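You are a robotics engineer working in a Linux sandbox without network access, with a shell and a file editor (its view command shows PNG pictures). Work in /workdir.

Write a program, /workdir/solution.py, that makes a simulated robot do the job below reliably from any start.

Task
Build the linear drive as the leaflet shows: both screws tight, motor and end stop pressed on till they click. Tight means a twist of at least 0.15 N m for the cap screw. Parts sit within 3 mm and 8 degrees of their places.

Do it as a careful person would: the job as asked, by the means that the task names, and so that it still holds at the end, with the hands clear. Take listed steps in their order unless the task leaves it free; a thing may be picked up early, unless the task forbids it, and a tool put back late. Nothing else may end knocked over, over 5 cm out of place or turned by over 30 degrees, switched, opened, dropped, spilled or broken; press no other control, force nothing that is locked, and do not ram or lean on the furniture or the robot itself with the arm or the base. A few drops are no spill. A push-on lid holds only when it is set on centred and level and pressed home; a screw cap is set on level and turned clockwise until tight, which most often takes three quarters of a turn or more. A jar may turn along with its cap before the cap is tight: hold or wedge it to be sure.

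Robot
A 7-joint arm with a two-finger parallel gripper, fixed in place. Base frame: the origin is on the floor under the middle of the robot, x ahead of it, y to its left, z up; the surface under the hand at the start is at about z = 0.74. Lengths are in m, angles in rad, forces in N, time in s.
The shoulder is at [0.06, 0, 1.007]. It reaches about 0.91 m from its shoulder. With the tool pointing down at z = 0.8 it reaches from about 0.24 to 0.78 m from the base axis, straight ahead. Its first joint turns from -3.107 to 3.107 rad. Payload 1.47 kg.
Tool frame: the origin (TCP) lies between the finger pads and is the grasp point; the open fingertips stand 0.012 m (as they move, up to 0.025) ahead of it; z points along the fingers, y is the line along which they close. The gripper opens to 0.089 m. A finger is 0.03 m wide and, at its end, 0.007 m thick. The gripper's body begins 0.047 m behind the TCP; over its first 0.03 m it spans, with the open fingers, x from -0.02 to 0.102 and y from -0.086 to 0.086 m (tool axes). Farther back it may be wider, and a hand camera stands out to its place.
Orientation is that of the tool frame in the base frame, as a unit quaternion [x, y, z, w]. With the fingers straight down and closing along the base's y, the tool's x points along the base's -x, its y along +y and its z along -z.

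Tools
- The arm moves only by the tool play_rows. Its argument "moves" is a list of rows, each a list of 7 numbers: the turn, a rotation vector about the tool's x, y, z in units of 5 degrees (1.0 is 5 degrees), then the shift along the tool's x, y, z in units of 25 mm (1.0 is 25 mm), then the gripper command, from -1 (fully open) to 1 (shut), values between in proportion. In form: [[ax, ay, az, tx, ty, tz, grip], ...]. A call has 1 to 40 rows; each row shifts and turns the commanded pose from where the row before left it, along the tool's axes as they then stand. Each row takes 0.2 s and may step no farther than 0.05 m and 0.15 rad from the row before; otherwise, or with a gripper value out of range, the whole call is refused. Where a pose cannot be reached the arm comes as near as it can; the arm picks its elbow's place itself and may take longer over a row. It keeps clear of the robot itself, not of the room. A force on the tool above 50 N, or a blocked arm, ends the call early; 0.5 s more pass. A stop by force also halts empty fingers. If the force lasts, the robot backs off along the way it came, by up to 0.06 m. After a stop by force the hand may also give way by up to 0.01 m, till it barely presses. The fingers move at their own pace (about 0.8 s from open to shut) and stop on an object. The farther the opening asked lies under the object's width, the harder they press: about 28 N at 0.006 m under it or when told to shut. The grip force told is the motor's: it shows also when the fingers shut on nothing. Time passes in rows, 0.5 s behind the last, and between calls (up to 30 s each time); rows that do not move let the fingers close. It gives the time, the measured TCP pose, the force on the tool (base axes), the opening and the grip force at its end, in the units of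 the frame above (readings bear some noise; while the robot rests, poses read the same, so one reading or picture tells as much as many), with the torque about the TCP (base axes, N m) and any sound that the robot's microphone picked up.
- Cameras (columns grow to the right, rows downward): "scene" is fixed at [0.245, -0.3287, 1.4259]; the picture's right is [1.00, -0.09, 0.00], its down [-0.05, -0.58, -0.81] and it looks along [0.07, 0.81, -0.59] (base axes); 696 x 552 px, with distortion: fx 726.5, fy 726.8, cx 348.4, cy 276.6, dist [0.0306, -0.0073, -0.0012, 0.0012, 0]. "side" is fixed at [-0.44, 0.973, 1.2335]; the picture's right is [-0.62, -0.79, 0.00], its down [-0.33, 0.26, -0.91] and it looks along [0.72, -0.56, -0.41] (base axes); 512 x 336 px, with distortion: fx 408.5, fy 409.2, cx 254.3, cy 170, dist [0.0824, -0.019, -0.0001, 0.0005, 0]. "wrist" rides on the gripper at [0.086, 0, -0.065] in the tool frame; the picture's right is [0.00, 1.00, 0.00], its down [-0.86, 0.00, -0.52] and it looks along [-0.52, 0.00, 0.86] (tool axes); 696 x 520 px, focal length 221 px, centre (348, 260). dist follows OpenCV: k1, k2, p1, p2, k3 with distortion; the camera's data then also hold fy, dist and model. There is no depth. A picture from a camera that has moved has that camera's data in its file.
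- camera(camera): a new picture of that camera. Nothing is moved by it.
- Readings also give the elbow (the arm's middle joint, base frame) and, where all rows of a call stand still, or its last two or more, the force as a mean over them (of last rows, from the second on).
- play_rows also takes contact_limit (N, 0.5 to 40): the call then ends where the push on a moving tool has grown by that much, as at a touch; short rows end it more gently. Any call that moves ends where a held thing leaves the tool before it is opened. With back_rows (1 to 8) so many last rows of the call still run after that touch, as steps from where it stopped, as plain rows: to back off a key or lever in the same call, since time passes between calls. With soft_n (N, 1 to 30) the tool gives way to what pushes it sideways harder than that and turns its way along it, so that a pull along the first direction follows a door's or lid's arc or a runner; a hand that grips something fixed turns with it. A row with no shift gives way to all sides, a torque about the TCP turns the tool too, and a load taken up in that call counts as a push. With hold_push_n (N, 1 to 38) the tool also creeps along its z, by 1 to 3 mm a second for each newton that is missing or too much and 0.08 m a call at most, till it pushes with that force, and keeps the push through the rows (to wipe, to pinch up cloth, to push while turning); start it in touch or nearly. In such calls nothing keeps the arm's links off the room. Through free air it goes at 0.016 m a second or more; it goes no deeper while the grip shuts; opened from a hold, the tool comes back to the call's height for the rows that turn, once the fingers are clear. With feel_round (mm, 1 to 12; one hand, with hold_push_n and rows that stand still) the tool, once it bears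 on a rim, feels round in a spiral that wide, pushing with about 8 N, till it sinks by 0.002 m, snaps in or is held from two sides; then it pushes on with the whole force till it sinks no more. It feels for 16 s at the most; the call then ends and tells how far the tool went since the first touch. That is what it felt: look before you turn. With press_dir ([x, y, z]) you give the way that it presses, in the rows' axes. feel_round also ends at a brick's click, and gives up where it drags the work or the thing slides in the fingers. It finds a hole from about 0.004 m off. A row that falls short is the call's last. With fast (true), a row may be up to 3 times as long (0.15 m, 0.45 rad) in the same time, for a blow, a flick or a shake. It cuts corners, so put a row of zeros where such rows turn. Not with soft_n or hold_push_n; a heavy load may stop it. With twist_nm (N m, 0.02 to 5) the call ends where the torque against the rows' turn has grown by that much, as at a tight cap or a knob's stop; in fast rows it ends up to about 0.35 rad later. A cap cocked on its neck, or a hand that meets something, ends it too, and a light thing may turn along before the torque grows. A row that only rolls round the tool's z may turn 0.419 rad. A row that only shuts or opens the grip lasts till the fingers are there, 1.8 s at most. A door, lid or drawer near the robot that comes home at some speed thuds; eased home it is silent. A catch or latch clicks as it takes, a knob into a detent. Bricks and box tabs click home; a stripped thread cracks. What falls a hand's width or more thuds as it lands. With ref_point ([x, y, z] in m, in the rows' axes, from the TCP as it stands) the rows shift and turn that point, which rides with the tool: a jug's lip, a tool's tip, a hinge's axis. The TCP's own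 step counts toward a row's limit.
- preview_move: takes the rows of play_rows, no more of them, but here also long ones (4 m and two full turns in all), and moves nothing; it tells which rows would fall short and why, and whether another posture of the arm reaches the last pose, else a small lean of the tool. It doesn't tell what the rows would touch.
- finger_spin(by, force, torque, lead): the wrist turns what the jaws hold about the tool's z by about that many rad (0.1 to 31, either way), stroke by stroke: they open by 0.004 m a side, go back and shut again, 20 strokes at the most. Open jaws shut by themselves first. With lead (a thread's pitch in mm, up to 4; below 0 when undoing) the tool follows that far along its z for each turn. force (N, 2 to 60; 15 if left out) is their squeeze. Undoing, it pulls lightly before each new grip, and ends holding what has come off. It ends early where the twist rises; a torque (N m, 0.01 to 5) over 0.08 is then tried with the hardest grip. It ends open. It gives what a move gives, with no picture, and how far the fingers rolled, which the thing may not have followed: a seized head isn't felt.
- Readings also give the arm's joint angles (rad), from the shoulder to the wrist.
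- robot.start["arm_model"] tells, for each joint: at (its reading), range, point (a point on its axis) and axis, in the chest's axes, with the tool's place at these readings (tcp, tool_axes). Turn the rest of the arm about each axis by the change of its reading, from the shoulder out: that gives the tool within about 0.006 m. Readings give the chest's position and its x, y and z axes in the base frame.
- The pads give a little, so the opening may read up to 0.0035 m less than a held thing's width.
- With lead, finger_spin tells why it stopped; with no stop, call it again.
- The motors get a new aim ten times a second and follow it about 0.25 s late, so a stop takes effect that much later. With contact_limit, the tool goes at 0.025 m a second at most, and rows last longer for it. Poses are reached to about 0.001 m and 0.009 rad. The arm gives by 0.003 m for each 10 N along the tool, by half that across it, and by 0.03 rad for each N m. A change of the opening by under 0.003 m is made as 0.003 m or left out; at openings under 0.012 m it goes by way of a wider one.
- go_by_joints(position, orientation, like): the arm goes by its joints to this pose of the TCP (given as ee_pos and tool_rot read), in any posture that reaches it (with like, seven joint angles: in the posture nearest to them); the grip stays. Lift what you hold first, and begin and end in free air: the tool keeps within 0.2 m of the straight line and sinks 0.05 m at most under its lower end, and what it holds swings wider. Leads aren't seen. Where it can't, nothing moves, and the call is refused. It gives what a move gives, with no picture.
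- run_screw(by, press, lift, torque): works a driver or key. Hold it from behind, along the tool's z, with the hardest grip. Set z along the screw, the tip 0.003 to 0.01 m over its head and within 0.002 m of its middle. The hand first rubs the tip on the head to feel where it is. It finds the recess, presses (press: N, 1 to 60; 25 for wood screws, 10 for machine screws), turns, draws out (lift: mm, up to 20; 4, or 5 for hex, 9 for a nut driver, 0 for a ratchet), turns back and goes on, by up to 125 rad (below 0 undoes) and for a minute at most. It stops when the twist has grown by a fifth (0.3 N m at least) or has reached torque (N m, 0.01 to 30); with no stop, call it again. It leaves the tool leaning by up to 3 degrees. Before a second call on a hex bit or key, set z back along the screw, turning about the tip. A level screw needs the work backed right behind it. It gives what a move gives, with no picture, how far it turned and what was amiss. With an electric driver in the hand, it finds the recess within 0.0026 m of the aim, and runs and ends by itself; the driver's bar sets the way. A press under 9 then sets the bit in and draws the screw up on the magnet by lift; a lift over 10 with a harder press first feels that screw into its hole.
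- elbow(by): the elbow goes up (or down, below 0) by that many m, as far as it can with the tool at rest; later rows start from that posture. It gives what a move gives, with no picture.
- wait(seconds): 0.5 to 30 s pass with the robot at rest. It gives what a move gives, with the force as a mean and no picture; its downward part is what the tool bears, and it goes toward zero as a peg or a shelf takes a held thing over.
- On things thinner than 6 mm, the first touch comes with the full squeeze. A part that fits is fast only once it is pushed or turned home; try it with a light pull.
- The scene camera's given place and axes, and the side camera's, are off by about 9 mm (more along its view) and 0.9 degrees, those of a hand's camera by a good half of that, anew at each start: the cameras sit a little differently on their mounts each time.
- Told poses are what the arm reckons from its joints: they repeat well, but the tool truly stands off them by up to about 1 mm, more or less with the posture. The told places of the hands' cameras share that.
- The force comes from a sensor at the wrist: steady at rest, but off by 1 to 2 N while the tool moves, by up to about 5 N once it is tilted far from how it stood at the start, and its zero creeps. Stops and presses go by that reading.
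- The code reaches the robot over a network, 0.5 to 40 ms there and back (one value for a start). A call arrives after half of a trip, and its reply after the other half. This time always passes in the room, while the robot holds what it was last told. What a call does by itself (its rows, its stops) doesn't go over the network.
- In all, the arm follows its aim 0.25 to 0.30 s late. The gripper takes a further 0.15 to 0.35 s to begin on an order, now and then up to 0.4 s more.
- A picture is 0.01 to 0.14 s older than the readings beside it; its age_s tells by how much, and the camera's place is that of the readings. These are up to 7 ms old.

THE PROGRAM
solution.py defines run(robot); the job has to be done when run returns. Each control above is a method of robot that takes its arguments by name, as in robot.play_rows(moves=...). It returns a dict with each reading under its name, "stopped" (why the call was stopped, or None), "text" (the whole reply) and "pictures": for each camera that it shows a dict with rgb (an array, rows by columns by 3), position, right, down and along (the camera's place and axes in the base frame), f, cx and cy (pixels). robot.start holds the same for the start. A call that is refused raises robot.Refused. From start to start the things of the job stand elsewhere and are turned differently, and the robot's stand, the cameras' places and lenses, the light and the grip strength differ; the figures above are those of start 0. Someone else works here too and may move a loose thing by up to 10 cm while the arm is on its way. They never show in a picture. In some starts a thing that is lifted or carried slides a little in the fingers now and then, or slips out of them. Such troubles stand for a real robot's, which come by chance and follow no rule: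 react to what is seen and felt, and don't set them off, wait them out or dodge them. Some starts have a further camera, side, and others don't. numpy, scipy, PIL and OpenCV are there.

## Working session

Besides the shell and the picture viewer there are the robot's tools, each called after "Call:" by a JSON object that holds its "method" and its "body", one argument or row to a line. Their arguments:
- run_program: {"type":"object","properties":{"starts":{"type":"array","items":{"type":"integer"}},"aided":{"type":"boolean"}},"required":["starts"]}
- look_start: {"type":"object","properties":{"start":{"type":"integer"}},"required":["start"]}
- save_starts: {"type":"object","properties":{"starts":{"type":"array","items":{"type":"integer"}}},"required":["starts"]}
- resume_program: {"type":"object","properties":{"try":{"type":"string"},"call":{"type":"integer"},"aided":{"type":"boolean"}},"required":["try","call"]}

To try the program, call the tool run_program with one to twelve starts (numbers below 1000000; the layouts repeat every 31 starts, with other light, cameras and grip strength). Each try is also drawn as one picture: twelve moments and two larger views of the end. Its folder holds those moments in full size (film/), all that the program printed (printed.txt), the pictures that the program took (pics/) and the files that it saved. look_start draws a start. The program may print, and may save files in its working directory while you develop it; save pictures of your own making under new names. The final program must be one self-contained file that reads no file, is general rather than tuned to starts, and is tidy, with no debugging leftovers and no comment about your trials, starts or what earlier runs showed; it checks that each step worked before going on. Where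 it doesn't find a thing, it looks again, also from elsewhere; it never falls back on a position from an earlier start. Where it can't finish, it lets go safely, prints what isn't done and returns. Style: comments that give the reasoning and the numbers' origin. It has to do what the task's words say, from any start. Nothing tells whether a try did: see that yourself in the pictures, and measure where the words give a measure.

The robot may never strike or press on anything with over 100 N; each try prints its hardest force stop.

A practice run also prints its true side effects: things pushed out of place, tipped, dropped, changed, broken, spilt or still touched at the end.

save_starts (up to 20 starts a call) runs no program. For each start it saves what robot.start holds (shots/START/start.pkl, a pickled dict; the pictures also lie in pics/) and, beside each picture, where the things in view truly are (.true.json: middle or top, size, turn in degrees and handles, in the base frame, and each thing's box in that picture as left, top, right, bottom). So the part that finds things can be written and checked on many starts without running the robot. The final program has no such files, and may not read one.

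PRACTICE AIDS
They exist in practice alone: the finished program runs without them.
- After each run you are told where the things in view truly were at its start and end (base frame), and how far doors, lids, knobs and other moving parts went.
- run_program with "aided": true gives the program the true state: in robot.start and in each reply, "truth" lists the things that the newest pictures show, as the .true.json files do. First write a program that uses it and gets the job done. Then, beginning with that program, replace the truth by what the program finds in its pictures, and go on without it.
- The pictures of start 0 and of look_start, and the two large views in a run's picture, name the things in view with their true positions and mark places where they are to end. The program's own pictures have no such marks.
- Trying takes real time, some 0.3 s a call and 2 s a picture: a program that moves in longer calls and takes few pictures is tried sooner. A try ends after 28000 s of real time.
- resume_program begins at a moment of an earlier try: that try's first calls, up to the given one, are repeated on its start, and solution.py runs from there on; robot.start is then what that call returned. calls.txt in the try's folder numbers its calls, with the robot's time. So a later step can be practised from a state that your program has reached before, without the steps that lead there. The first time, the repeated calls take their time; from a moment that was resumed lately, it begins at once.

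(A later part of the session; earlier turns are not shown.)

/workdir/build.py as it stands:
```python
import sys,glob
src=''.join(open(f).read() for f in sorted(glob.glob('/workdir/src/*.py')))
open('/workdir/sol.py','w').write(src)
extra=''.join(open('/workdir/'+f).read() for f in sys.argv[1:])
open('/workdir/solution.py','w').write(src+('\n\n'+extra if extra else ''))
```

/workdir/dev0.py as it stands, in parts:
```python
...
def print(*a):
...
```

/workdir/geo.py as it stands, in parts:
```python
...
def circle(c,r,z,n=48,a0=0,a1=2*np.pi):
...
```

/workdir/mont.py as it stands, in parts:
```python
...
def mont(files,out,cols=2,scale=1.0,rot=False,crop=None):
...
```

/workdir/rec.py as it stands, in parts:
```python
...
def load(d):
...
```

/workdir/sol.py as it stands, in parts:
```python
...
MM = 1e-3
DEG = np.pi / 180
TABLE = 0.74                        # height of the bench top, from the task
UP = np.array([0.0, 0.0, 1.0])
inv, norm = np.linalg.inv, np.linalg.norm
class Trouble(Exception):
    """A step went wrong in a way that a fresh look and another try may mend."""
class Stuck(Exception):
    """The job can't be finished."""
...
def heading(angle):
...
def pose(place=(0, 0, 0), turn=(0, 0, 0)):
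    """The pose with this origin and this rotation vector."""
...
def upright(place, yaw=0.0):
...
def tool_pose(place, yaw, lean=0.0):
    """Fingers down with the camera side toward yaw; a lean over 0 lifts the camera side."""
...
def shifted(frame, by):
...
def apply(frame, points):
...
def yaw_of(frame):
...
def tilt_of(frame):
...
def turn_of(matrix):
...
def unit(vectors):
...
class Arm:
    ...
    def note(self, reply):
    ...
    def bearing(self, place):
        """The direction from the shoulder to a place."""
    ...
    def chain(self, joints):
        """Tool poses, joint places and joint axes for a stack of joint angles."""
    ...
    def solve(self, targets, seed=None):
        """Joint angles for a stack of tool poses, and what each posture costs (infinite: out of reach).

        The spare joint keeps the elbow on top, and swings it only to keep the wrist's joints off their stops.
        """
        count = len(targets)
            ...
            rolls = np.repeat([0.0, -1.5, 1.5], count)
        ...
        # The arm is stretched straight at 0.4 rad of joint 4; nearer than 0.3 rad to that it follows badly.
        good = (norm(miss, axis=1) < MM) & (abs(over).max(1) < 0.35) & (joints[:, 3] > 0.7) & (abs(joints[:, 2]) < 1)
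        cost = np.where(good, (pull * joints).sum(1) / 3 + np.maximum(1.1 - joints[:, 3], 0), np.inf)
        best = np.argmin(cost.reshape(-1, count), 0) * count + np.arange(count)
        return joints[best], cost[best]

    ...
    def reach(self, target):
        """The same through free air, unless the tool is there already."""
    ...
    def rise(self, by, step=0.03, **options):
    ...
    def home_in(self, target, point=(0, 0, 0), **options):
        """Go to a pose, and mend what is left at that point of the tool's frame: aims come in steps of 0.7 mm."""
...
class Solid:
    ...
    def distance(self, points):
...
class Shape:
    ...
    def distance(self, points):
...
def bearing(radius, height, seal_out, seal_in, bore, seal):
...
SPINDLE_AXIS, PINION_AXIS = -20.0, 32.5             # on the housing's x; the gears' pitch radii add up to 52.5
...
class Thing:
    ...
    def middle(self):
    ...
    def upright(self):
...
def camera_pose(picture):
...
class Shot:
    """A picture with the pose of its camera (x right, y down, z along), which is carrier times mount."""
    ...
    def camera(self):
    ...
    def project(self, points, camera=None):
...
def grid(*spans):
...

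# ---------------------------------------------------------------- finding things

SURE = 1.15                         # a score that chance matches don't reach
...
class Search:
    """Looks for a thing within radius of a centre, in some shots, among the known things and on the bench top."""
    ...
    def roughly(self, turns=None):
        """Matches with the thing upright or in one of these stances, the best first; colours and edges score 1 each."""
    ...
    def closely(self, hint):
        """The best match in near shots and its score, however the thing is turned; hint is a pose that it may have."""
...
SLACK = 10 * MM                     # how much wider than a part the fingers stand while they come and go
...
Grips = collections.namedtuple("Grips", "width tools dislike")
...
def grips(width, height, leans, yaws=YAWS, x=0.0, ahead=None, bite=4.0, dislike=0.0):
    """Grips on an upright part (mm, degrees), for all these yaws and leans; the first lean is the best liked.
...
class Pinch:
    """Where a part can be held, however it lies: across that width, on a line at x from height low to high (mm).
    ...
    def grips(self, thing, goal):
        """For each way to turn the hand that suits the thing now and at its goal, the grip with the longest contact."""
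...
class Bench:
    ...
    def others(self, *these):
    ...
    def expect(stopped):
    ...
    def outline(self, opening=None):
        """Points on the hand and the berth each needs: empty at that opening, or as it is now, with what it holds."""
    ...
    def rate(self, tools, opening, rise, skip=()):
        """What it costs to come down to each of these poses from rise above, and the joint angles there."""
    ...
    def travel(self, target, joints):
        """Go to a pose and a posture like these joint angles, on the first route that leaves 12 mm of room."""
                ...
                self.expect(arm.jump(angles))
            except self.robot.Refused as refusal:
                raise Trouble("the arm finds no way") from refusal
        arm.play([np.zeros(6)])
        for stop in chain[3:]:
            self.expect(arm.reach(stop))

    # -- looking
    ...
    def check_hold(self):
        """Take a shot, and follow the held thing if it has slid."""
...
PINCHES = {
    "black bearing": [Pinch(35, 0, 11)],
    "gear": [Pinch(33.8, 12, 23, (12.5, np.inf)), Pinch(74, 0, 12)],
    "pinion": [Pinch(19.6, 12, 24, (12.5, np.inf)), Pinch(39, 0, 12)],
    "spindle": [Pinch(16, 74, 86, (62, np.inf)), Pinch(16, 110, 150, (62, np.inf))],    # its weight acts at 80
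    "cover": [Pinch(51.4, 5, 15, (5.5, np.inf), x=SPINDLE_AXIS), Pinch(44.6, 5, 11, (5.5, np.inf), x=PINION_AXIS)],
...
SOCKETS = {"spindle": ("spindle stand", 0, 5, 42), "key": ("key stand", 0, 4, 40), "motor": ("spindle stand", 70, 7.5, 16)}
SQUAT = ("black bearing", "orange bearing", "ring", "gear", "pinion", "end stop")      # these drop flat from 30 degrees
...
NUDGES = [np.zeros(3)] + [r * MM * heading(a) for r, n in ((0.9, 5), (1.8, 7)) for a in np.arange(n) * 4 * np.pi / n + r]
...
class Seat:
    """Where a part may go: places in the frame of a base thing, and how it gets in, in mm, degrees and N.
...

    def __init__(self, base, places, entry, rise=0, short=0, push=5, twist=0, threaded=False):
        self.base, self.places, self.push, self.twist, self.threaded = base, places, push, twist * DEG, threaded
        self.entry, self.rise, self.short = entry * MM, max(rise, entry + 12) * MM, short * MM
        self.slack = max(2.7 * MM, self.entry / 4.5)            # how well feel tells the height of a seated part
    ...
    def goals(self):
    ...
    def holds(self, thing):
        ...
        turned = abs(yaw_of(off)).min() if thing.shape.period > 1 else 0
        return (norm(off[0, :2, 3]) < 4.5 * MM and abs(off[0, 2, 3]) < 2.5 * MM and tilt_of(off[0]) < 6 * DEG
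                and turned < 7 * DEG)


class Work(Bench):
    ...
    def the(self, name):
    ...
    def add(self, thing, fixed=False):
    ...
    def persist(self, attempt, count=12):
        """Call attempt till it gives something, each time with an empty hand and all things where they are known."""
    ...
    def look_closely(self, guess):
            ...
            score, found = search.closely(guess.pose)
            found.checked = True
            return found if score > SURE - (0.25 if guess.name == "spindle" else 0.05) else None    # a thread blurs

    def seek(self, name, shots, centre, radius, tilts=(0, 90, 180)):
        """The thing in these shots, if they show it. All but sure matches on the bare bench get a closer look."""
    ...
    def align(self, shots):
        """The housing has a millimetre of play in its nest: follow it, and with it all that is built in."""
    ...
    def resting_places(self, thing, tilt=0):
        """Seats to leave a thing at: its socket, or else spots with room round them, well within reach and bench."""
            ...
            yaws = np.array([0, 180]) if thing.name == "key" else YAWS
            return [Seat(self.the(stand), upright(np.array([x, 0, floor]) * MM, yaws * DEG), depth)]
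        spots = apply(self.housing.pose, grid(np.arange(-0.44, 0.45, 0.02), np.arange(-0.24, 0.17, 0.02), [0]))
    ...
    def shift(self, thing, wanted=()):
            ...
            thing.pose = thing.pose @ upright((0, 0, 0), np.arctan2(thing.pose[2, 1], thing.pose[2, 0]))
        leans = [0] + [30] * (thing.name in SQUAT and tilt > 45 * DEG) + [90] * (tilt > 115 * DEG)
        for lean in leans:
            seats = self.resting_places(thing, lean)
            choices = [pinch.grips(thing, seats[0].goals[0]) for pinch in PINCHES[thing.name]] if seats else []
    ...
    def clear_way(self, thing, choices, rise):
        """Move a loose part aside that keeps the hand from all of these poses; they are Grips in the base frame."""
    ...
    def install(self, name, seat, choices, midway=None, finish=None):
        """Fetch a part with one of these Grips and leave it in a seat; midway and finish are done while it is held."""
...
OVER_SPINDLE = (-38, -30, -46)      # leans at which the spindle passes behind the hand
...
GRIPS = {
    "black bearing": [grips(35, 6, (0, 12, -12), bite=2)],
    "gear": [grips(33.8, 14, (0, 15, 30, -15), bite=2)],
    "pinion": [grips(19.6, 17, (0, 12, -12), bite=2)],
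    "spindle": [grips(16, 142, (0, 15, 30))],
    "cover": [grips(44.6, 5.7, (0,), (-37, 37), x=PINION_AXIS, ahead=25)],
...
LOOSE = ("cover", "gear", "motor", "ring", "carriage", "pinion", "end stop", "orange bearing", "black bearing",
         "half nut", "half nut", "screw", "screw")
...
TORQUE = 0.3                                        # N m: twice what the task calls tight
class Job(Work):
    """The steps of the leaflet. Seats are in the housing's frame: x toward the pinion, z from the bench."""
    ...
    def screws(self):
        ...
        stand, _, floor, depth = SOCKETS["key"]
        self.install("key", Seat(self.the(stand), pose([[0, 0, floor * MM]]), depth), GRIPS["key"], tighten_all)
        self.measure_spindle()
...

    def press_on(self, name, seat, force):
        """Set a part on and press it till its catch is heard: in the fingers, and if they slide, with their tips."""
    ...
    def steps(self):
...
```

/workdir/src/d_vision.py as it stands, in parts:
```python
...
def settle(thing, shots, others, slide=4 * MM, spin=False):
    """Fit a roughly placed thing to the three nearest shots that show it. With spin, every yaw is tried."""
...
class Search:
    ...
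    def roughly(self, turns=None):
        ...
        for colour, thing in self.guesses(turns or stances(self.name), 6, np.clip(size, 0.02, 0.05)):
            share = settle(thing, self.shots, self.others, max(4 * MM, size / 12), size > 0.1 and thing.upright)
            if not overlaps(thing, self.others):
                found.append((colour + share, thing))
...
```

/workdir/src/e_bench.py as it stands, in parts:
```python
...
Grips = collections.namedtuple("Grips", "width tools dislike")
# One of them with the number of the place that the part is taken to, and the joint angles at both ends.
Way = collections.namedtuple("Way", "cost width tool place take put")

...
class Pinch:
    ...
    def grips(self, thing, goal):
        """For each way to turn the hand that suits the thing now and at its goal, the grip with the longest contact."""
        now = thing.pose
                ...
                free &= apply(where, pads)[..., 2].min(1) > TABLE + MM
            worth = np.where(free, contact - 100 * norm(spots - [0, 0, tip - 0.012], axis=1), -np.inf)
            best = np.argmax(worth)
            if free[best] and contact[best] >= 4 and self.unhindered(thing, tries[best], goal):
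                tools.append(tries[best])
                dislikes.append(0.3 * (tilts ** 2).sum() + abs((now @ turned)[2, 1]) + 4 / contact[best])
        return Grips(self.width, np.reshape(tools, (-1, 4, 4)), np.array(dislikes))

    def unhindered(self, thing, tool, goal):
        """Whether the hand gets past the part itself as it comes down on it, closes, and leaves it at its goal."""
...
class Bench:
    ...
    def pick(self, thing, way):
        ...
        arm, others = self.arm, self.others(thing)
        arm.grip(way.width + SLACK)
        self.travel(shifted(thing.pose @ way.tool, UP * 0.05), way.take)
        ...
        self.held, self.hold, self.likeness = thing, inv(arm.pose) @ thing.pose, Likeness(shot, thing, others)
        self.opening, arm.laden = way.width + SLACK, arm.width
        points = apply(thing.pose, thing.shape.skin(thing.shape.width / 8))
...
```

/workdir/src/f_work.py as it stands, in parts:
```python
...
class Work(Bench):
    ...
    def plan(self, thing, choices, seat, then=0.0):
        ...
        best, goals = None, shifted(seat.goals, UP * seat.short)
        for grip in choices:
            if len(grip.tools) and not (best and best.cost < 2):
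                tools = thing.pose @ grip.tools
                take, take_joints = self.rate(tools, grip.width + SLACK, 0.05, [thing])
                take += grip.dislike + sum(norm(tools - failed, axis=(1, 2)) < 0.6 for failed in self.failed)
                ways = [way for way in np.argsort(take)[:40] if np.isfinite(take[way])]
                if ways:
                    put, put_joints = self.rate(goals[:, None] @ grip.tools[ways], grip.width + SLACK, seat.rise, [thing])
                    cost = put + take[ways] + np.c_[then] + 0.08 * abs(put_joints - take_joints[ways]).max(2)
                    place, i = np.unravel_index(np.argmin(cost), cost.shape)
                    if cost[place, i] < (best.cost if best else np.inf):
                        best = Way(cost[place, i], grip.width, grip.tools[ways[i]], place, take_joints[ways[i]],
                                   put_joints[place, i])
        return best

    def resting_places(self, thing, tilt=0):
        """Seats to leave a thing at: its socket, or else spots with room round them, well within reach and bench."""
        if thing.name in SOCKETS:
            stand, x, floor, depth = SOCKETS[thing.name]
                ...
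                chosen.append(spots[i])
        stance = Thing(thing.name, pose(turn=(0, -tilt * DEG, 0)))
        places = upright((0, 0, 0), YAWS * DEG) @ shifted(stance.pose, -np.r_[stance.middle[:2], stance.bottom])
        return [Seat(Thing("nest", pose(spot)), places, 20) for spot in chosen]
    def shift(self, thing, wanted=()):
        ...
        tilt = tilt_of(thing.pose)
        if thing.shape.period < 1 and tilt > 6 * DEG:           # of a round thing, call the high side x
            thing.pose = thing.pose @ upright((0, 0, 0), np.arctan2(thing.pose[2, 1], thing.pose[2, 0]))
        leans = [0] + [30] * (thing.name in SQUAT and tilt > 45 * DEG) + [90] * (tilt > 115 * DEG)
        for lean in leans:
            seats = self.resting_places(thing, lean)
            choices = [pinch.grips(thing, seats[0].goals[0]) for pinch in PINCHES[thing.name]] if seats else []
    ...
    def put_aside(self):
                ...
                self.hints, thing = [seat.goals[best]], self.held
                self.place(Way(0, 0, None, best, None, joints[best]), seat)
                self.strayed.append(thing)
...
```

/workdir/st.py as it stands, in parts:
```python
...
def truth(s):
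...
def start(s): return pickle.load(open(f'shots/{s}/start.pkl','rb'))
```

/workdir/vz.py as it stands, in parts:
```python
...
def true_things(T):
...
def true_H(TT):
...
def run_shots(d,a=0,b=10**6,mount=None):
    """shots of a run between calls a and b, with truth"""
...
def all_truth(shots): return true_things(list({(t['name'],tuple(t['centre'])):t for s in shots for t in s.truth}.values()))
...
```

View /workdir/v/m.png

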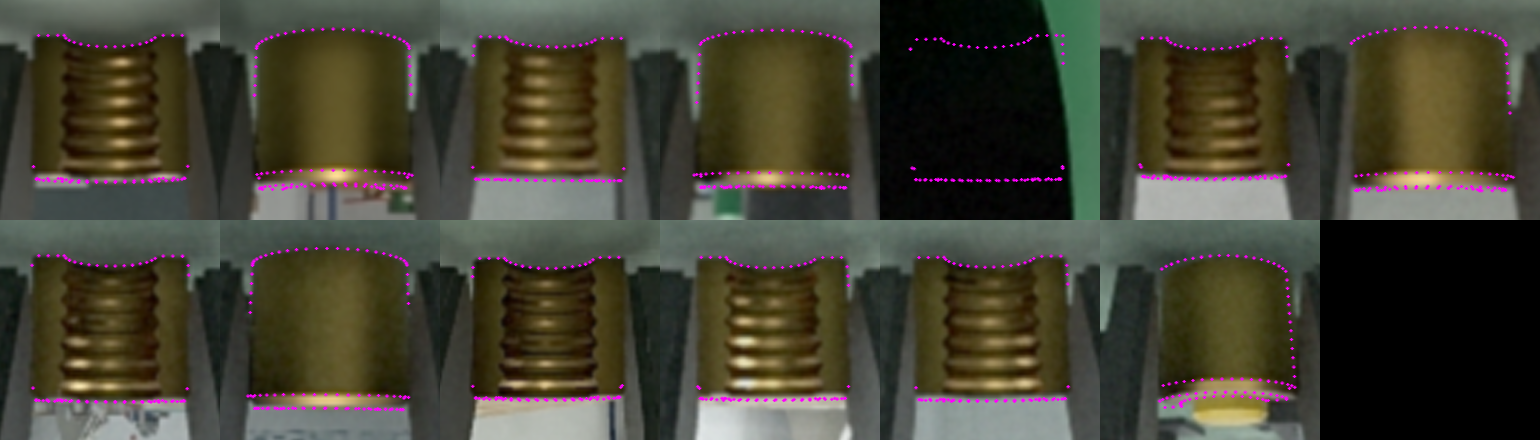

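```bash
cd /workdir; python - <<'E'
def sub(p,a,b):
    s=open(p).read();assert s.count(a)==1,(p,a,s.count(a));open(p,'w').write(s.replace(a,b))
f='src/f_work.py';g='src/g_job.py';e='src/e_bench.py';b='src/b_arm.py'
sub(f,'''        leans = [0] + [30] * (thing.name in SQUAT and tilt > 45 * DEG) + [90] * (tilt > 115 * DEG)
        for lean in leans:
''','''        leans = {0: True, 30: thing.name in SQUAT and tilt > 45 * DEG, 90: tilt > 115 * DEG}
        for lean in filter(leans.get, leans):
''')
sub(f,'''    def __init__(self, base, places, entry, rise=0, short=0, push=5, twist=0, threaded=False):
        self.base, self.places, self.push, self.twist, self.threaded = base, places, push, twist * DEG, threaded
''','''    def __init__(self, base, places, entry, rise=0, short=0, push=5, twist=0, threaded=False, play=4.5):
        self.base, self.places, self.push, self.twist, self.threaded = base, places, push, twist * DEG, threaded
        self.play = play * MM                                   # how far off a seated part may seem to be
''')
sub(f,'''        return (norm(off[0, :2, 3]) < 4.5 * MM and abs(off[0, 2, 3]) < 2.5 * MM and tilt_of(off[0]) < 6 * DEG
                and turned < 7 * DEG)
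''','''        return (norm(off[0, :2, 3]) < self.play and abs(off[0, 2, 3]) < self.slack
                and max(tilt_of(off[0]), turned) < self.play / 0.04)
''')
sub(f,'''            found.checked = True
            return found if''','''            found.checked = True
            self.socket(found)
            return found if''')
sub(f,'''    def seek(self, name''','''    def socket(self, thing):
        """If a thing's top is over its socket, it leans there about its foot, which pictures hardly show."""
        for seat in self.resting_places(thing) if thing.name in SOCKETS else ():
            foot, length = seat.goals[0, :3, 3], UP * thing.shape.high[2]
            axis = apply(thing.pose, length) - foot
            if norm(axis - length) < 0.015:
                thing.pose = pose(foot, np.cross(UP, unit(axis))) @ upright((0, 0, 0), yaw_of(thing.pose))

    def seek(self, name''')
sub(f,"yaws * DEG), depth)]","yaws * DEG), depth, play=10)]")
sub(e,'''            except self.robot.Refused as refusal:
                raise Trouble("the arm finds no way") from refusal
        arm.play([np.zeros(6)])
        for stop in chain[3:]:
            self.expect(arm.reach(stop))
''','''            except self.robot.Refused:              # rows may still follow the same path
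                for stop in arm.chain(np.linspace(arm.joints, angles, 5)[1:])[0]:
                    self.expect(arm.line(stop))
        arm.play([np.zeros(6)])
        for stop in chain[3:]:
            self.expect(arm.reach(stop))
        if norm(arm.pose - target) > 0.05 or norm((arm.pose - target)[:3, 3]) > 6 * MM:
            raise Trouble("the arm has fallen short")
''')
sub(b,'''        good = (norm(miss, axis=1) < MM) & (abs(over).max(1) < 0.35) & (joints[:, 3] > 0.7) & (abs(joints[:, 2]) < 1)
''','''        good = (norm(miss, axis=1) < MM) & (abs(over).max(1) < 0.35) & (joints[:, 3] > 0.7) & (abs(joints[:, 2]) < 1)
        good &= joints[:, 1] > -1.4                 # leaning back farther, it folds onto itself
''')
s=open(g).read()
a=s.index('        self.install("key"');z=s.index('    def press_on')
s=s[:a]+'''        self.install("key", Seat(self.the(stand), pose([[0, 0, floor * MM]]), depth, play=10), GRIPS["key"], tighten_all)
        self.measure_spindle()

    def tighten(self, screw):
        """Run a screw down with the held key. Its head goes down by 7 mm, 1.25 mm for each turn."""
        arm, head = self.arm, apply(screw.pose, (0, 0, 0.021))
        home, pads, misses = self.housing.pose[2, 3] + 0.060, np.array([0, 0, 0.015]), 0
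        tools = tool_pose(head + UP * self.hold[2, 3], np.array([yaw_of(arm.pose), arm.bearing(head)]))
        cost, joints = self.rate(shifted(tools, UP * 6 * MM), arm.width, 0.03)
        best = np.argmin(cost + [0, 1])             # at the same yaw, what was felt at the first screw still holds
        self.travel(shifted(tools[best], UP * 0.025), joints[best])
        self.hints = [shifted(arm.pose @ self.hold, -UP * 0.028)]
        self.align([self.check_hold()])
        tool = tools[best]
        for _ in range(16):                         # a call turns the screw by 11 rad at best, of 35
            head, tip = apply(screw.pose, (0, 0, 0.021)), self.hold[:3, 3]
            aim = head + UP * 5.5 * MM + 2.5 * NUDGES[max(misses - 1, 0) % 6]
            self.expect(arm.home_in(shifted(tool, aim - apply(tool, tip)), tip, contact_limit=8))
            stopped = arm.note(self.robot.run_screw(by=60, press=10, lift=5, torque=TORQUE)) or ""
            turned, height = arm.reply.get("turned") or 0, apply(arm.pose, tip)[2]
            tight = "twist" in stopped and height < home + MM
            misses = 0 if tight or turned > 0.5 and not stopped else misses + 1
            if not misses:                          # the tip is at the recess: so far the key has swung in the fingers
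                felt = apply(inv(arm.pose), [*head[:2], height])
                self.hold = pose(pads, np.cross(unit(tip - pads), unit(felt - pads))) @ pose(-pads) @ self.hold
                tool = tool_pose((0, 0, 0), yaw_of(arm.pose))
            # While the tip feels about, it drags the screw round by about a quarter more.
            screw.pose = shifted(screw.pose, -UP * min(head[2] - home, np.inf if tight else turned * 0.25 * MM))
            arm.rise(head[2] + 8 * MM - height, 3 * MM)
            if tight:
                return
            self.check_hold()
        raise Stuck("a screw is not tight")

    def half_nuts(self):
        """Each is set on the ring a little off the thread, where the fingers have room; then both are squeezed on."""
        sides, nuts = {90: (4, "far half nut"), -90: (-2, "near half nut")}, {}

        def seat(yaw, off):
            return self.seat(SPINDLE_AXIS, off, 78, 2, [yaw], threaded=True, play=10)

        def attempt():
            for yaw, (off, grip) in sides.items():
                if yaw not in nuts:
                    nuts[yaw] = self.install("half nut", seat(yaw, off), GRIPS[grip])
            shut, shots = self.squeeze(list(nuts.values()))
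            for yaw, nut in list(nuts.items()):
                if shut:
                    nut.pose = seat(yaw, 0).goals[0]
                elif not self.inspect(nut, seat(yaw, sides[yaw][0]), shots):
                    nut.fixed = False
                    self.built.remove(nuts.pop(yaw))
            return shut

        self.persist(attempt, 4)

    def squeeze(self, nuts):
        """Close the fingers round both half nuts; tells whether these then measure their 30 mm, and gives shots."""
        arm, centre = self.arm, self.seat(SPINDLE_AXIS, 0, 78, 2, [0]).goals[0]
        tools = centre @ grips(30, 2, OVER_SPINDLE, (0, 180, 15, -15, 165, 195)).tools
        cost, joints = self.rate(tools, 0.052, 0.12, nuts)
        if np.isinf(cost).all():
            self.clear_way(nuts[0], [Grips(0.052 - SLACK, tools, 0)], 0.12)
            raise Trouble("the hand had no room at the half nuts")
        best = np.argmin(cost + np.repeat([0, 1], [6, 12]))
        arm.grip(0.052)
        self.travel(shifted(tools[best], UP * 0.12), joints[best])
        self.expect(arm.home_in(shifted(tools[best], UP * 0.12)))
        shut = False
        if not arm.line(tools[best], 5 * MM, contact_limit=4):
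            for _ in range(3):                      # as they close on the thread they may turn: turn them back
                for opening in (0.038, 0.032, 0.024):
                    arm.grip(opening)
                shut = 0.027 < arm.width < 0.031
                turn = np.clip(seam(self.shoot(), centre), -0.2, 0.2) if shut else 0
                if abs(turn) > 3 * DEG:
                    arm.line(centre @ upright((0, 0, 0), -turn) @ inv(centre) @ arm.pose, contact_limit=12)
                arm.grip(0.04)
                if abs(turn) <= 3 * DEG or arm.line(tools[best], contact_limit=4):
                    break
        shots = [self.shoot()]
        arm.rise(0.12, 5 * MM, contact_limit=8)
        return shut, shots + [self.shoot()]

'''+s[z:]
open(g,'w').write(s)
sub('src/d_vision.py','''# ---------------------------------------------------------------- finding things
''','''def seam(shot, centre):
    """How far the seam of the closed half nuts is turned from the x axis of their frame; 0 if it doesn't show."""
    angles = np.arange(-40, 40.1, 0.5) * DEG
    side = np.sign(apply(inv(centre), shot.camera[:3, 3])[0])
    wall = apply(centre, (14.9 * side * heading(angles)[:, None] + np.outer(np.arange(3, 22), UP)) * MM)
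    red = cv2.remap(shot.image[..., 0], np.float32(shot.project(wall)), None, cv2.INTER_LINEAR)
    line = abs(2 * red[5:-5] - red[:-10] - red[10:]).mean(1)    # a hairline, dark or bright, on a smooth wall
    return angles[5 + np.argmax(line)] if line.max() > 3 * np.median(line) else 0.0


# ---------------------------------------------------------------- finding things
''')
E
python build.py
cat > mock.py <<'E'
# kinematic smoke test of the whole flow on true layouts (no pictures, no contacts)
from vz import *
import sol,sys,time,traceback
class Fake:
    class Refused(Exception): pass
    def __init__(s,n): s.start=st.start(n)
class MArm(Arm):
    n=0
    def _go(s,T):
        j,c=s.solve(T[None],s.joints);s.joints=j[0];s.pose=T;s.n+=1
        if not np.isfinite(c[0]): s.bad=getattr(s,'bad',0)+1
    def play(s,rows,**o): s.heard+='snap ' if 'hold_push_n' in o else ''
    def line(s,T,step=0,**o): s._go(T)
    def jump(s,j): s.joints=j;s.pose=s.chain(j[None])[0][0];s.n+=1
    def grip(s,o): s.opening=o;s.width=max(o,s.next if o<.03 else 0)
    next=0
class L:
    def __init__(s,*a): pass
    def follow(s,h,shot): return h
class Sh: 
    def __init__(s,c): s.camera=c
class MJob(Job):
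    def shoot(s,p=None): return Sh(s.arm.pose@s.mount)
    def pick(s,t,way):
        s.out.append('%s%s:%.1f'%('>' if s.sh else '',t.name[:4],way.cost));s.arm.next=way.width;Job.pick(s,t,way);s.arm.next=0
    def look_again(s,t):
        s.strayed.remove(t)
        if t.name in SQUAT and .1<tilt_of(t.pose)<.7: t.pose=upright([*t.middle[:2],TABLE])
        t.checked=True
    def inspect(s,*a): return True
    def tighten(s,screw): pass
    sh=0
    def shift(s,t,*a):
        s.sh+=1
        try: Job.shift(s,t,*a)
        finally: s.sh-=1
    def squeeze(s,n):
        s.arm.next=.029;r=Job.squeeze(s,n);s.arm.next=0;return r
    def insert(s,seat,place): s.arm.line(shifted(seat.goals[place],UP*seat.short)@inv(s.hold))
    def measure_spindle(s): pass
sol.fit=lambda *a,**k:(1,200);sol.settle=lambda *a,**k:1;sol.Likeness=L;sol.seam=lambda *a:0
LEAF={}
def world(n):
    j=MJob(Fake(n));j.arm=MArm(j.robot);j.out=[];T=st.truth(n);TT=true_things(T);H=true_H(TT);j.floor=TABLE
    j.housing=j.guide=j.add(Thing('housing',H),True);j.add(Thing('nest',H),True);j.built=[j.housing]
    for nm,p in (('spindle stand',(.16,.06,0)),('spindle',(.16,.06,.005)),('key stand',(.255,-.035,0)),('key',(.255,-.035,.004))): j.add(Thing(nm,H@pose(p)),'stand' in nm)
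    j.add(Thing('leaflet',H@pose((0,.17,0))),True)
    for t in TT:
        if t.name in LOOSE and not any(o.name==t.name and norm(o.middle-t.middle)<.005 for o in j.things):
            if t.t['tilt']>30:
                t.pose=pose(t.t['centre'])@upright((0,0,0),np.radians(t.t['yaw']))@pose(turn=(0,np.radians(t.t['tilt']),0))@pose(-t.shape.middle);t.pose=shifted(t.pose,UP*(TABLE-t.bottom))
            j.add(t)
    for name in LOOSE:
        if sum(t.name==name for t in j.things)<LOOSE.count(name): j.out.append('(no %s)'%name);j.add(Thing(name,H@pose((-.05-.06*len(j.out),-.2,0))))
    j.top=ConvexHull(apply(H,grid([-.64,.64],[-.26,.44],[0]))[:,:2])
    return j
if __name__=='__main__':
  for n in eval(sys.argv[1]):
    j=world(n);t0=time.time();sol.print=lambda *a:j.out.append('['+a[0][14:]+']')
    try:
        for name,step in list(j.steps().items())[1:]: step()
    except (Stuck,Trouble) as e: j.out.append('STUCK '+name+str(e))
    except Exception: j.out.append(traceback.format_exc())
    print(n,*[o for o in j.out if not(o[-4]==':' and o[0]!='>' and float(o[-3:])<2)],'| %.0fs'%(time.time()-t0),getattr(j.arm,'bad',''),flush=True)
E
export OMP_NUM_THREADS=1; timeout 550 python mock.py "[7,22,29,13,6]" > a.txt 2>&1 & timeout 550 python mock.py "[11,8,3,0]" > b.txt 2>&1; wait; cat a.txt b.txt
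```

```text
7 >cove:0.9 [the hand has no room for the screw.] [the hand has no room for the screw.] [the hand has no room for the screw.] [the hand has no room for the screw.] [the hand has no room for the screw.] [the hand has no room for the screw.] [the hand has no room for the screw.] [the hand has no room for the screw.] [the hand has no room for the screw.] [the hand has no room for the screw.] [the hand has no room for the screw.] [the hand has no room for the screw.] STUCK the screwsthe hand has no room for the screw | 39s 
22 >cove:1.3 [the hand has no room for the motor.] [the hand has no room for the motor.] [the hand has no room for the motor.] [the hand has no room for the motor.] [the hand has no room for the motor.] [the hand has no room for the motor.] [the hand has no room for the motor.] [the hand has no room for the motor.] [the hand has no room for the motor.] [the hand has no room for the motor.] [the hand has no room for the motor.] [the hand has no room for the motor.] STUCK the motorthe hand has no room for the motor | 65s 
29 >blac:2.5 pini:3.3 >cove:0.8 >half:0.9 [the hand has no room for the half nut.] [the hand has no room for the half nut.] [the hand has no room for the half nut.] [the hand has no room for the half nut.] [the hand has no room for the half nut.] [the hand has no room for the half nut.] [the hand has no room for the half nut.] [the hand has no room for the half nut.] [the hand has no room for the half nut.] [the hand has no room for the half nut.] [the hand has no room for the half nut.] [the hand has no room for the half nut.] STUCK the half nutsthe hand has no room for the half nut | 137s 
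13 cove:7.2 [the hand has no room for the half nut.] [the hand has no room for the half nut.] [the hand has no room for the half nut.] [the hand has no room for the half nut.] [the hand has no room for the half nut.] [the hand has no room for the half nut.] [the hand has no room for the half nut.] [the hand has no room for the half nut.] [the hand has no room for the half nut.] [the hand has no room for the half nut.] [the hand has no room for the half nut.] [the hand has no room for the half nut.] STUCK the half nutsthe hand has no room for the half nut | 87s 1
6 | 35s 
11 [the hand has no room for the screw.] [the hand has no room for the screw.] [the hand has no room for the screw.] [the hand has no room for the screw.] [the hand has no room for the screw.] [the hand has no room for the screw.] [the hand has no room for the screw.] [the hand has no room for the screw.] [the hand has no room for the screw.] [the hand has no room for the screw.] [the hand has no room for the screw.] [the hand has no room for the screw.] STUCK the screwsthe hand has no room for the screw | 22s 
8 >half:1.2 | 31s 
3 half:2.2 | 27s 
0 | 30s 
```

```bash
cd /workdir; python - <<'E'
from vz import *
import pickle
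out={}
for s in range(31):
    T=st.truth(s);H=true_H(true_things(T));P=st.start(s)['pictures'];sh=[Shot(P['scene'],camera_pose(P['scene']),np.eye(4))]
    facing=[upright((0,0,0),yaw_of(H)+t*DEG) for t in range(-30,31,6)]
    f=Search('leaflet',sh,[],apply(H,(0,.3,0)),.3).roughly(facing)
    l=[t for t in T if 'leaf' in t['name']]
    o=''
    if l: o='true '+str(apply(inv(H),l[0]['centre']).round(3))+' %.0f'%(l[0]['yaw']-yaw_of(H)/DEG)
    if f: p=inv(H)@f[0][1].pose;out[s]=p;print(s,'%.2f'%f[0][0],p[:2,3].round(3),round(yaw_of(p)/DEG),apply(inv(H),f[0][1].middle).round(3),o)
    else: print(s,'none',o)
pickle.dump(out,open('leaf.pkl','wb'))
E
```

```text
0 0.94 [-0.018  0.229] -6 [-0.01   0.305  0.133] 
1 1.03 [-0.12   0.162] 2 [-0.123  0.238  0.133] 
2 1.28 [-0.084  0.201] 0 [-0.084  0.277  0.133] 
3 1.28 [-0.064  0.194] -2 [-0.062  0.271  0.133] 
4 1.32 [-0.15   0.188] 11 [-0.164  0.264  0.133] 
5 1.20 [-0.133  0.274] -177 [-0.128  0.198  0.133] 
6 1.27 [-0.104  0.236] 1 [-0.106  0.312  0.133] 
7 1.29 [-0.073  0.189] -8 [-0.063  0.265  0.133] 
8 1.06 [-0.115  0.218] 6 [-0.123  0.294  0.133] 
9 1.18 [-0.175  0.217] -12 [-0.159  0.292  0.133] 
10 0.90 [-0.107  0.226] 1 [-0.108  0.303  0.133] 
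11 1.20 [-0.163  0.184] 0 [-0.162  0.26   0.133] 
12 0.85 [-0.192  0.195] -6 [-0.184  0.271  0.133] 
13 1.11 [-0.086  0.208] 0 [-0.086  0.285  0.133] 
14 0.98 [-0.198  0.193] -8 [-0.188  0.269  0.133] 
15 1.17 [-0.112  0.21 ] 5 [-0.119  0.286  0.133] 
16 0.96 [-0.188  0.206] -1 [-0.186  0.283  0.133] 
17 0.98 [-0.085  0.306] 178 [-0.088  0.23   0.133] 
18 0.71 [-0.075  0.345] 179 [-0.077  0.268  0.133] 
19 0.91 [-0.101  0.249] 3 [-0.104  0.325  0.133] 
20 0.89 [-0.075  0.196] 3 [-0.079  0.273  0.133] 
21 0.73 [-0.077  0.223] -2 [-0.074  0.299  0.133] 
22 0.81 [-0.163  0.208] -2 [-0.16   0.285  0.133] 
23 0.98 [-0.032  0.233] -2 [-0.03   0.31   0.133] 
24 1.11 [-0.021  0.197] -3 [-0.017  0.273  0.133] 
25 1.31 [-0.188  0.176] -2 [-0.185  0.252  0.133] 
26 1.29 [-0.127  0.196] -4 [-0.122  0.272  0.133] 
27 0.97 [-0.119  0.196] 14 [-0.137  0.271  0.133] 
28 1.07 [-0.127  0.214] -7 [-0.117  0.289  0.133] 
29 1.02 [-0.118  0.235] -3 [-0.114  0.312  0.133] 
30 1.17 [-0.254  0.147] 0 [-0.254  0.224  0.133] 
```

```bash
cd /workdir; python - <<'E'
def sub(p,a,b):
    s=open(p).read();assert s.count(a)==1,(p,a,s.count(a));open(p,'w').write(s.replace(a,b))
sub('src/d_vision.py','''            share = settle(thing, self.shots, self.others, max(4 * MM, size / 12), size > 0.1 and thing.upright)
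''','''            plate = 0.1 < size < 0.3 and thing.upright          # colours don't tell its two ends apart
            share = settle(thing, self.shots, self.others, max(4 * MM, size / 12), plate)
''')
sub('mock.py',"H@pose((0,.17,0))","H@LEAF[n]")
sub('mock.py',"LEAF={}","LEAF=pickle.load(open('leaf.pkl','rb'))\nfor k,p in LEAF.items():\n    if p[0,0]<0: LEAF[k]=p@pose((0,.153,0),(0,0,np.pi))")
sub('mock.py',"print(n,*[o for o in j.out if","print(n,*[o for o in dict.fromkeys(j.out) if")
E
python build.py; export OMP_NUM_THREADS=1; cat > t17.py <<'E'
from mock import *
j=world(7);t=[t for t in j.things if t.name=='screw' and not t.upright][0];print(t.pose,t.bottom)
t.pose = t.pose @ upright((0, 0, 0), np.arctan2(t.pose[2, 1], t.pose[2, 0]))
seats=j.resting_places(t);print(len(seats))
p=PINCHES['screw'][0];g=p.grips(t,seats[0].goals[0]);print(len(g.tools),g.dislike)
Pinch.unhindered=lambda *a:True
g=p.grips(t,seats[0].goals[0]);print(len(g.tools),g.dislike)
for T in g.tools: print((t.pose@T)[:3,2],T[:3,3]*1e3)
E
python t17.py
```

```text
[[-0.255 -0.174 -0.951  0.419]
 [ 0.045 -0.985  0.168  0.465]
 [-0.966  0.     0.259  0.744]
 [ 0.     0.     0.     1.   ]] 0.74
6
8 [0.85  0.934 0.839 0.794 0.794 0.839 0.934 0.85 ]
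8 [0.85  0.934 0.839 0.794 0.794 0.839 0.934 0.85 ]
[ 0.255 -0.045 -0.966] [19.007  0.    27.974]
[ 0.492 -0.087 -0.866] [19.762  0.    29.691]
[ 0.696 -0.123 -0.707] [18.768  0.    31.507]
[ 0.853 -0.15  -0.5  ] [15.529  0.    32.455]
[ 0.853 -0.15  -0.5  ] [15.529 -0.    32.455]
[ 0.696 -0.123 -0.707] [18.768 -0.    31.507]
[ 0.492 -0.087 -0.866] [19.762 -0.    29.691]
[ 0.255 -0.045 -0.966] [19.007 -0.    27.974]
```

```bash
cd /workdir; export OMP_NUM_THREADS=1; cat >> mock.py <<'E'
def why(j,tools,opening,skip=(),rise=.05):
    q,c=j.arm.solve(tools);pts,berth=j.outline(opening)
    for T,qq,cc in zip(tools,q,c):
        o=[]
        for t in j.others(*skip):
            r=min((distance([t],apply(shifted(T,UP*h),pts),.02)-berth).min() for h in np.linspace(0,rise,3))
            if r<.002: o.append('%s %.0f'%(t.name,r*1e3))
        print('  yaw %4.0f tilt %3.0f ik %.1f floor %.1f'%(yaw_of(inv(j.housing.pose)@T)/DEG,180-tilt_of(T)/DEG,cc,1e3*(apply(T,pts)[:,2]-berth-TABLE).min()),o,'rate %.1f'%j.rate(T[None],opening,rise,skip)[0][0])
def plot(j,f='v/m.png'):
    im=np.full((560,1000,3),230,np.uint8);px=lambda p:np.int32(apply(inv(j.housing.pose),p)[...,:2]*[1000,-1000]+[500,300])
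    for t in j.things:
        for h in t.shape.hulls: cv2.polylines(im,[cv2.convexHull(px(apply(t.pose,h)))],True,(0,0,0),1,cv2.LINE_AA)
        cv2.putText(im,t.name[:6],tuple(map(int,px(t.middle))),0,.4,(0,0,255),1)
    for r in (.3,.5,.7): cv2.circle(im,tuple(map(int,px(j.arm.pivots[0]))),int(r*1000),(200,150,0),1)
    return im
E
cat > t17.py <<'E'
from mock import *
ims=[]
for n in 7,11:
    j=world(n);t=[t for t in j.things if t.name=='screw' and not t.upright][0];ims.append(plot(j))
    t.pose = t.pose @ upright((0, 0, 0), np.arctan2(t.pose[2, 1], t.pose[2, 0]))
    seats=j.resting_places(t);g=PINCHES['screw'][0].grips(t,seats[0].goals[0]);print(n);why(j,t.pose@g.tools,.023,[t])
for n in 22,29: ims.append(plot(world(n)))
mont.mont(ims,'v/m.png',2,.75)
E
python t17.py
```

```text
7
  yaw   35 tilt  15 ik 0.0 floor 1.4 ['housing -1', 'nest -2', 'spindle -12'] rate inf
  yaw   35 tilt  30 ik 0.0 floor 1.3 ['housing -4', 'nest -2'] rate inf
  yaw   35 tilt  45 ik 0.0 floor 1.5 ['housing -6', 'nest -2'] rate inf
  yaw   35 tilt  60 ik 0.0 floor 1.4 ['housing -15', 'nest -4'] rate inf
  yaw -145 tilt  60 ik 0.0 floor -25.6 ['housing -17', 'nest -9'] rate inf
  yaw -145 tilt  45 ik 0.0 floor 1.5 ['housing -12', 'nest -7'] rate inf
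  yaw -145 tilt  30 ik 0.0 floor 1.3 ['housing -7', 'nest -2'] rate inf
  yaw -145 tilt  15 ik 0.0 floor 1.4 ['housing -2', 'nest -2'] rate inf
11
  yaw -149 tilt  59 ik inf floor 1.2 [] rate inf
  yaw   31 tilt  59 ik inf floor -23.2 [] rate inf
```

View /workdir/v/m.png

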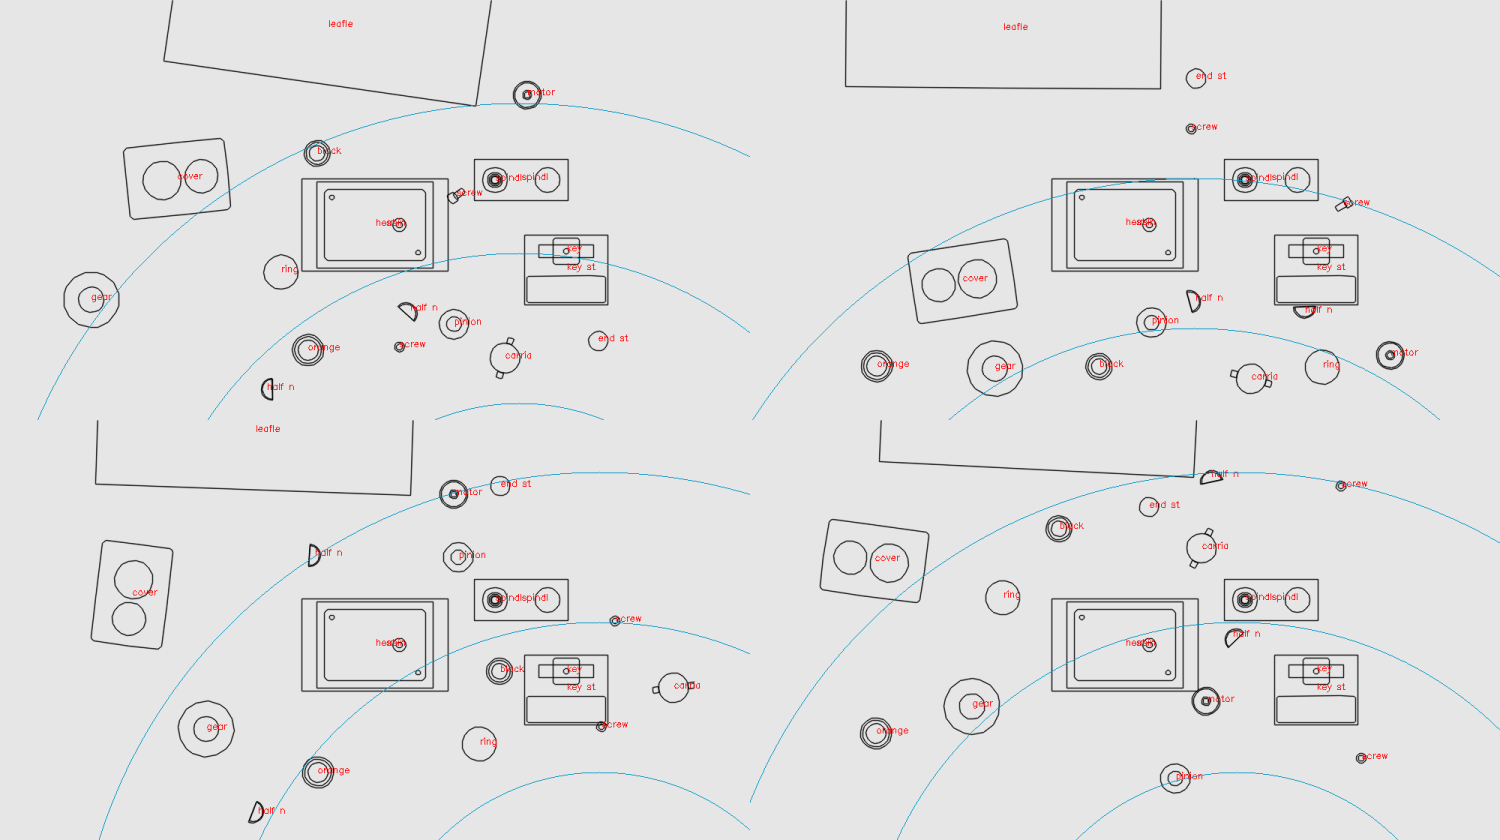

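```bash
cd /workdir; export OMP_NUM_THREADS=1; python - <<'E'
from vz import *
import pickle
LEAF=pickle.load(open('leaf.pkl','rb'));SCR={}
for n in (7,11,13,22,29,3,6,8):
    S=run_shots('026_start%d'%n,0,110);TT=all_truth(S);H=true_H(TT)
    facing=[upright((0,0,0),yaw_of(H)+t*DEG) for t in range(-30,31,6)]
    K=[Thing('housing',H),Thing('nest',H)]
    f=Search('leaflet',S[:11],K,apply(H,(0,.3,0)),.3).roughly(facing);p=inv(H)@f[0][1].pose
    l=[t for s in S for t in s.truth if 'leaf' in t['name']]
    print(n,'%.2f'%f[0][0],p[:2,3],round(yaw_of(p)/DEG),'scene',LEAF[n][:2,3],'mid',apply(inv(H),f[0][1].middle),l and (apply(inv(H),l[0]['centre']),l[0]['yaw']-yaw_of(H)/DEG,l[0]['size']));LEAF[n]=p
    for t in TT:
        if t.name=='screw' and t.t['tilt']>30:
            c=np.array(t.t['centre']);near=sorted(S,key=lambda s:norm(s.camera[:3,3]-c))[:3]
            sc,u=Search('screw',near,K,c,.015).closely(t.pose);SCR[n]=u.pose;print('  ',t.t['tilt'],t.t['yaw'],sc,tilt_of(u.pose)/DEG,(inv(H)@u.pose)[:3,2],apply(inv(H),u.middle))
pickle.dump(LEAF,open('leaf.pkl','wb'));pickle.dump(SCR,open('scr.pkl','wb'))
E
```

```text
7 1.26 [-0.073  0.186] -8 scene [-0.073  0.189] mid [-0.063  0.261  0.133] (array([-0.061,  0.28 ,  0.133]), np.float64(-7.999999999999993), [0.42, 0.193, 0.265])
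   75 170.0 1.4089335884206955 77.39845563962862 [ 0.958 -0.187  0.218] [0.109 0.039 0.005]
11 1.23 [-0.156  0.202] 0 scene [-0.163  0.184] mid [-0.156  0.279  0.133] (array([-0.158,  0.296,  0.133]), np.float64(7.105427357601002e-15), [0.42, 0.193, 0.265])
   89 -14.0 1.5938843129496454 88.01297359499695 [-0.506  0.862  0.035] [0.292 0.026 0.006]
13 1.23 [-0.081  0.195] 0 scene [-0.086  0.208] mid [-0.081  0.272  0.133] (array([-0.082,  0.29 ,  0.133]), np.float64(7.105427357601002e-15), [0.42, 0.193, 0.265])
22 1.23 [-0.15   0.214] 0 scene [-0.163  0.208] mid [-0.149  0.291  0.133] (array([-0.151,  0.309,  0.133]), np.float64(-1.4210854715202004e-14), [0.42, 0.193, 0.265])
29 1.28 [-0.143  0.233] -2 scene [-0.118  0.235] mid [-0.14   0.309  0.133] (array([-0.133,  0.326,  0.133]), np.float64(-2.000000000000014), [0.42, 0.193, 0.265])
3 1.28 [-0.067  0.183] -1 scene [-0.064  0.194] mid [-0.066  0.26   0.133] (array([-0.066,  0.278,  0.133]), np.float64(-0.9999999999999929), [0.42, 0.193, 0.265])
6 1.20 [-0.096  0.225] 1 scene [-0.104  0.236] mid [-0.097  0.302  0.133] (array([-0.099,  0.321,  0.133]), np.float64(0.9999999999999858), [0.42, 0.193, 0.265])
8 1.29 [-0.123  0.214] 7 scene [-0.115  0.218] mid [-0.132  0.29   0.133] (array([-0.136,  0.308,  0.133]), np.float64(7.000000000000007), [0.42, 0.193, 0.265])
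```

```bash
cd /workdir; python - <<'E'
def sub(p,a,b,n=1):
    s=open(p).read();assert s.count(a)==n,(p,a,s.count(a));open(p,'w').write(s.replace(a,b))
f='src/f_work.py';g='src/g_job.py';e='src/e_bench.py';b='src/b_arm.py'
sub(e,'''# One of them with the number of the place that the part is taken to, and the joint angles at both ends.
Way = collections.namedtuple("Way", "cost width tool place take put")''','''# One of them with the fingers' opening, the number of the place to go to, and the joint angles at both ends.
Way = collections.namedtuple("Way", "cost width opening tool place take put")''')
sub(e,'''        """For each way to turn the hand that suits the thing now and at its goal, the grip with the longest contact."""''',
'''        """For each turn of the hand that suits the thing now and at its goal: the grip with the longest contact,
        and for tight spots those at either edge of the pads."""''')
sub(e,'''            worth = np.where(free, contact - 100 * norm(spots - [0, 0, tip - 0.012], axis=1), -np.inf)
            best = np.argmax(worth)
            if free[best] and contact[best] >= 4 and self.unhindered(thing, tries[best], goal):
                tools.append(tries[best])
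                dislikes.append(0.3 * (tilts ** 2).sum() + abs((now @ turned)[2, 1]) + 4 / contact[best])
''','''            worth = np.where(free & (contact >= 4), contact - 100 * norm(spots - [0, 0, tip - 0.012], axis=1), -np.inf)
            for pull in (0, -2, 2):
                best = np.argmax(worth + pull * spots[:, 0] / MM)
                if np.isfinite(worth[best]) and self.unhindered(thing, tries[best], goal):
                    tools.append(tries[best])
                    dislikes.append(0.3 * (tilts ** 2).sum() + abs((now @ turned)[2, 1]) + 4 / contact[best] + abs(pull))
''')
sub(e,"arm.grip(way.width + SLACK)","arm.grip(way.opening)",2)
sub(e,"self.opening, arm.laden = way.width + SLACK, arm.width","self.opening, arm.laden = way.opening, arm.width")
sub(f,'''        for grip in choices:
            if len(grip.tools) and not (best and best.cost < 2):
                tools = thing.pose @ grip.tools
                take, take_joints = self.rate(tools, grip.width + SLACK, 0.05, [thing])
                take += grip.dislike + sum(norm(tools - failed, axis=(1, 2)) < 0.6 for failed in self.failed)
                ways = [way for way in np.argsort(take)[:40] if np.isfinite(take[way])]
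                if ways:
                    put, put_joints = self.rate(goals[:, None] @ grip.tools[ways], grip.width + SLACK, seat.rise, [thing])
                    cost = put + take[ways] + np.c_[then] + 0.08 * abs(put_joints - take_joints[ways]).max(2)
                    place, i = np.unravel_index(np.argmin(cost), cost.shape)
                    if cost[place, i] < (best.cost if best else np.inf):
                        best = Way(cost[place, i], grip.width, grip.tools[ways[i]], place, take_joints[ways[i]],
                                   put_joints[place, i])
        return best
''','''        for (slack, dislike), grip in itertools.product([(SLACK, 0), (SLACK / 2, 1.5)], choices):
            if len(grip.tools) and not (best and best.cost < 2 + dislike):
                tools, opening = thing.pose @ grip.tools, grip.width + slack
                take, take_joints = self.rate(tools, opening, 0.05, [thing])
                take += dislike + grip.dislike + sum(norm(tools - failed, axis=(1, 2)) < 0.6 for failed in self.failed)
                ways = [way for way in np.argsort(take)[:40] if np.isfinite(take[way])]
                if ways:
                    put, put_joints = self.rate(goals[:, None] @ grip.tools[ways], opening, seat.rise, [thing])
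                    cost = put + take[ways] + np.c_[then] + 0.08 * abs(put_joints - take_joints[ways]).max(2)
                    place, i = np.unravel_index(np.argmin(cost), cost.shape)
                    if cost[place, i] < (best.cost if best else np.inf):
                        best = Way(cost[place, i], grip.width, opening, grip.tools[ways[i]], place,
                                   take_joints[ways[i]], put_joints[place, i])
        return best
''')
sub(f,"Way(0, 0, None, best, None, joints[best])","Way(0, 0, 0, None, best, None, joints[best])")
sub(f,'''    def resting_places(self, thing, tilt=0):
        """Seats to leave a thing at: its socket, or else spots with room round them, well within reach and bench."""
        if thing.name in SOCKETS:''','''    def resting_places(self, thing, tilt=0.0):
        """Seats to leave a thing at, so tilted: its socket, or else spots with room round them, well within reach."""
        if thing.name in SOCKETS and not tilt:''')
sub(f,'''        stance = Thing(thing.name, pose(turn=(0, -tilt * DEG, 0)))
''','''        axis = unit(np.cross(thing.pose[:3, 2], UP))            # it keeps the side up that is up now
        stance = Thing(thing.name, pose(turn=axis * (tilt_of(thing.pose) - tilt)) @ pose(turn=turn_of(thing.pose)))
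''')
sub(f,'''        if thing.shape.period < 1 and tilt > 6 * DEG:           # of a round thing, call the high side x
            thing.pose = thing.pose @ upright((0, 0, 0), np.arctan2(thing.pose[2, 1], thing.pose[2, 0]))
        leans = {0: True, 30: thing.name in SQUAT and tilt > 45 * DEG, 90: tilt > 115 * DEG}
''','''        if thing.shape.period < 1 and tilt > 6 * DEG:           # of a round thing, call the high side x
            thing.pose = thing.pose @ upright((0, 0, 0), np.arctan2(thing.pose[2, 1], thing.pose[2, 0]))
        leans = {0.0: True, 30 * DEG: thing.name in SQUAT and tilt > 45 * DEG, 90 * DEG: tilt > 115 * DEG}
        leans.setdefault(min(tilt, 100 * DEG), tilt > 6 * DEG)  # at least into the open, as it lies
''')
sub('mock.py',"            j.add(t)\n","            if t.t['tilt']>30 and n in SCR: t.pose=SCR[n]\n            j.add(t)\n")
sub('mock.py',"LEAF=pickle","SCR=pickle.load(open('scr.pkl','rb'));LEAF=pickle")
E
python build.py;export OMP_NUM_THREADS=1; timeout 550 python mock.py "[7,22,13]" > a.txt 2>&1 & timeout 550 python mock.py "[11,29]" > b.txt 2>&1; wait; cat a.txt b.txt
```

```text
7 >cove:0.9 >scre:1.1 >scre:1.3 | 58s 
22 >cove:1.3 | 51s 
13 cove:7.2 >moto:0.2 >half:2.0 | 53s 1
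11 >scre:0.9 >scre:1.4 | 32s 
29 pini:3.3 >cove:0.8 half:2.1 >half:0.8 | 64s 
```

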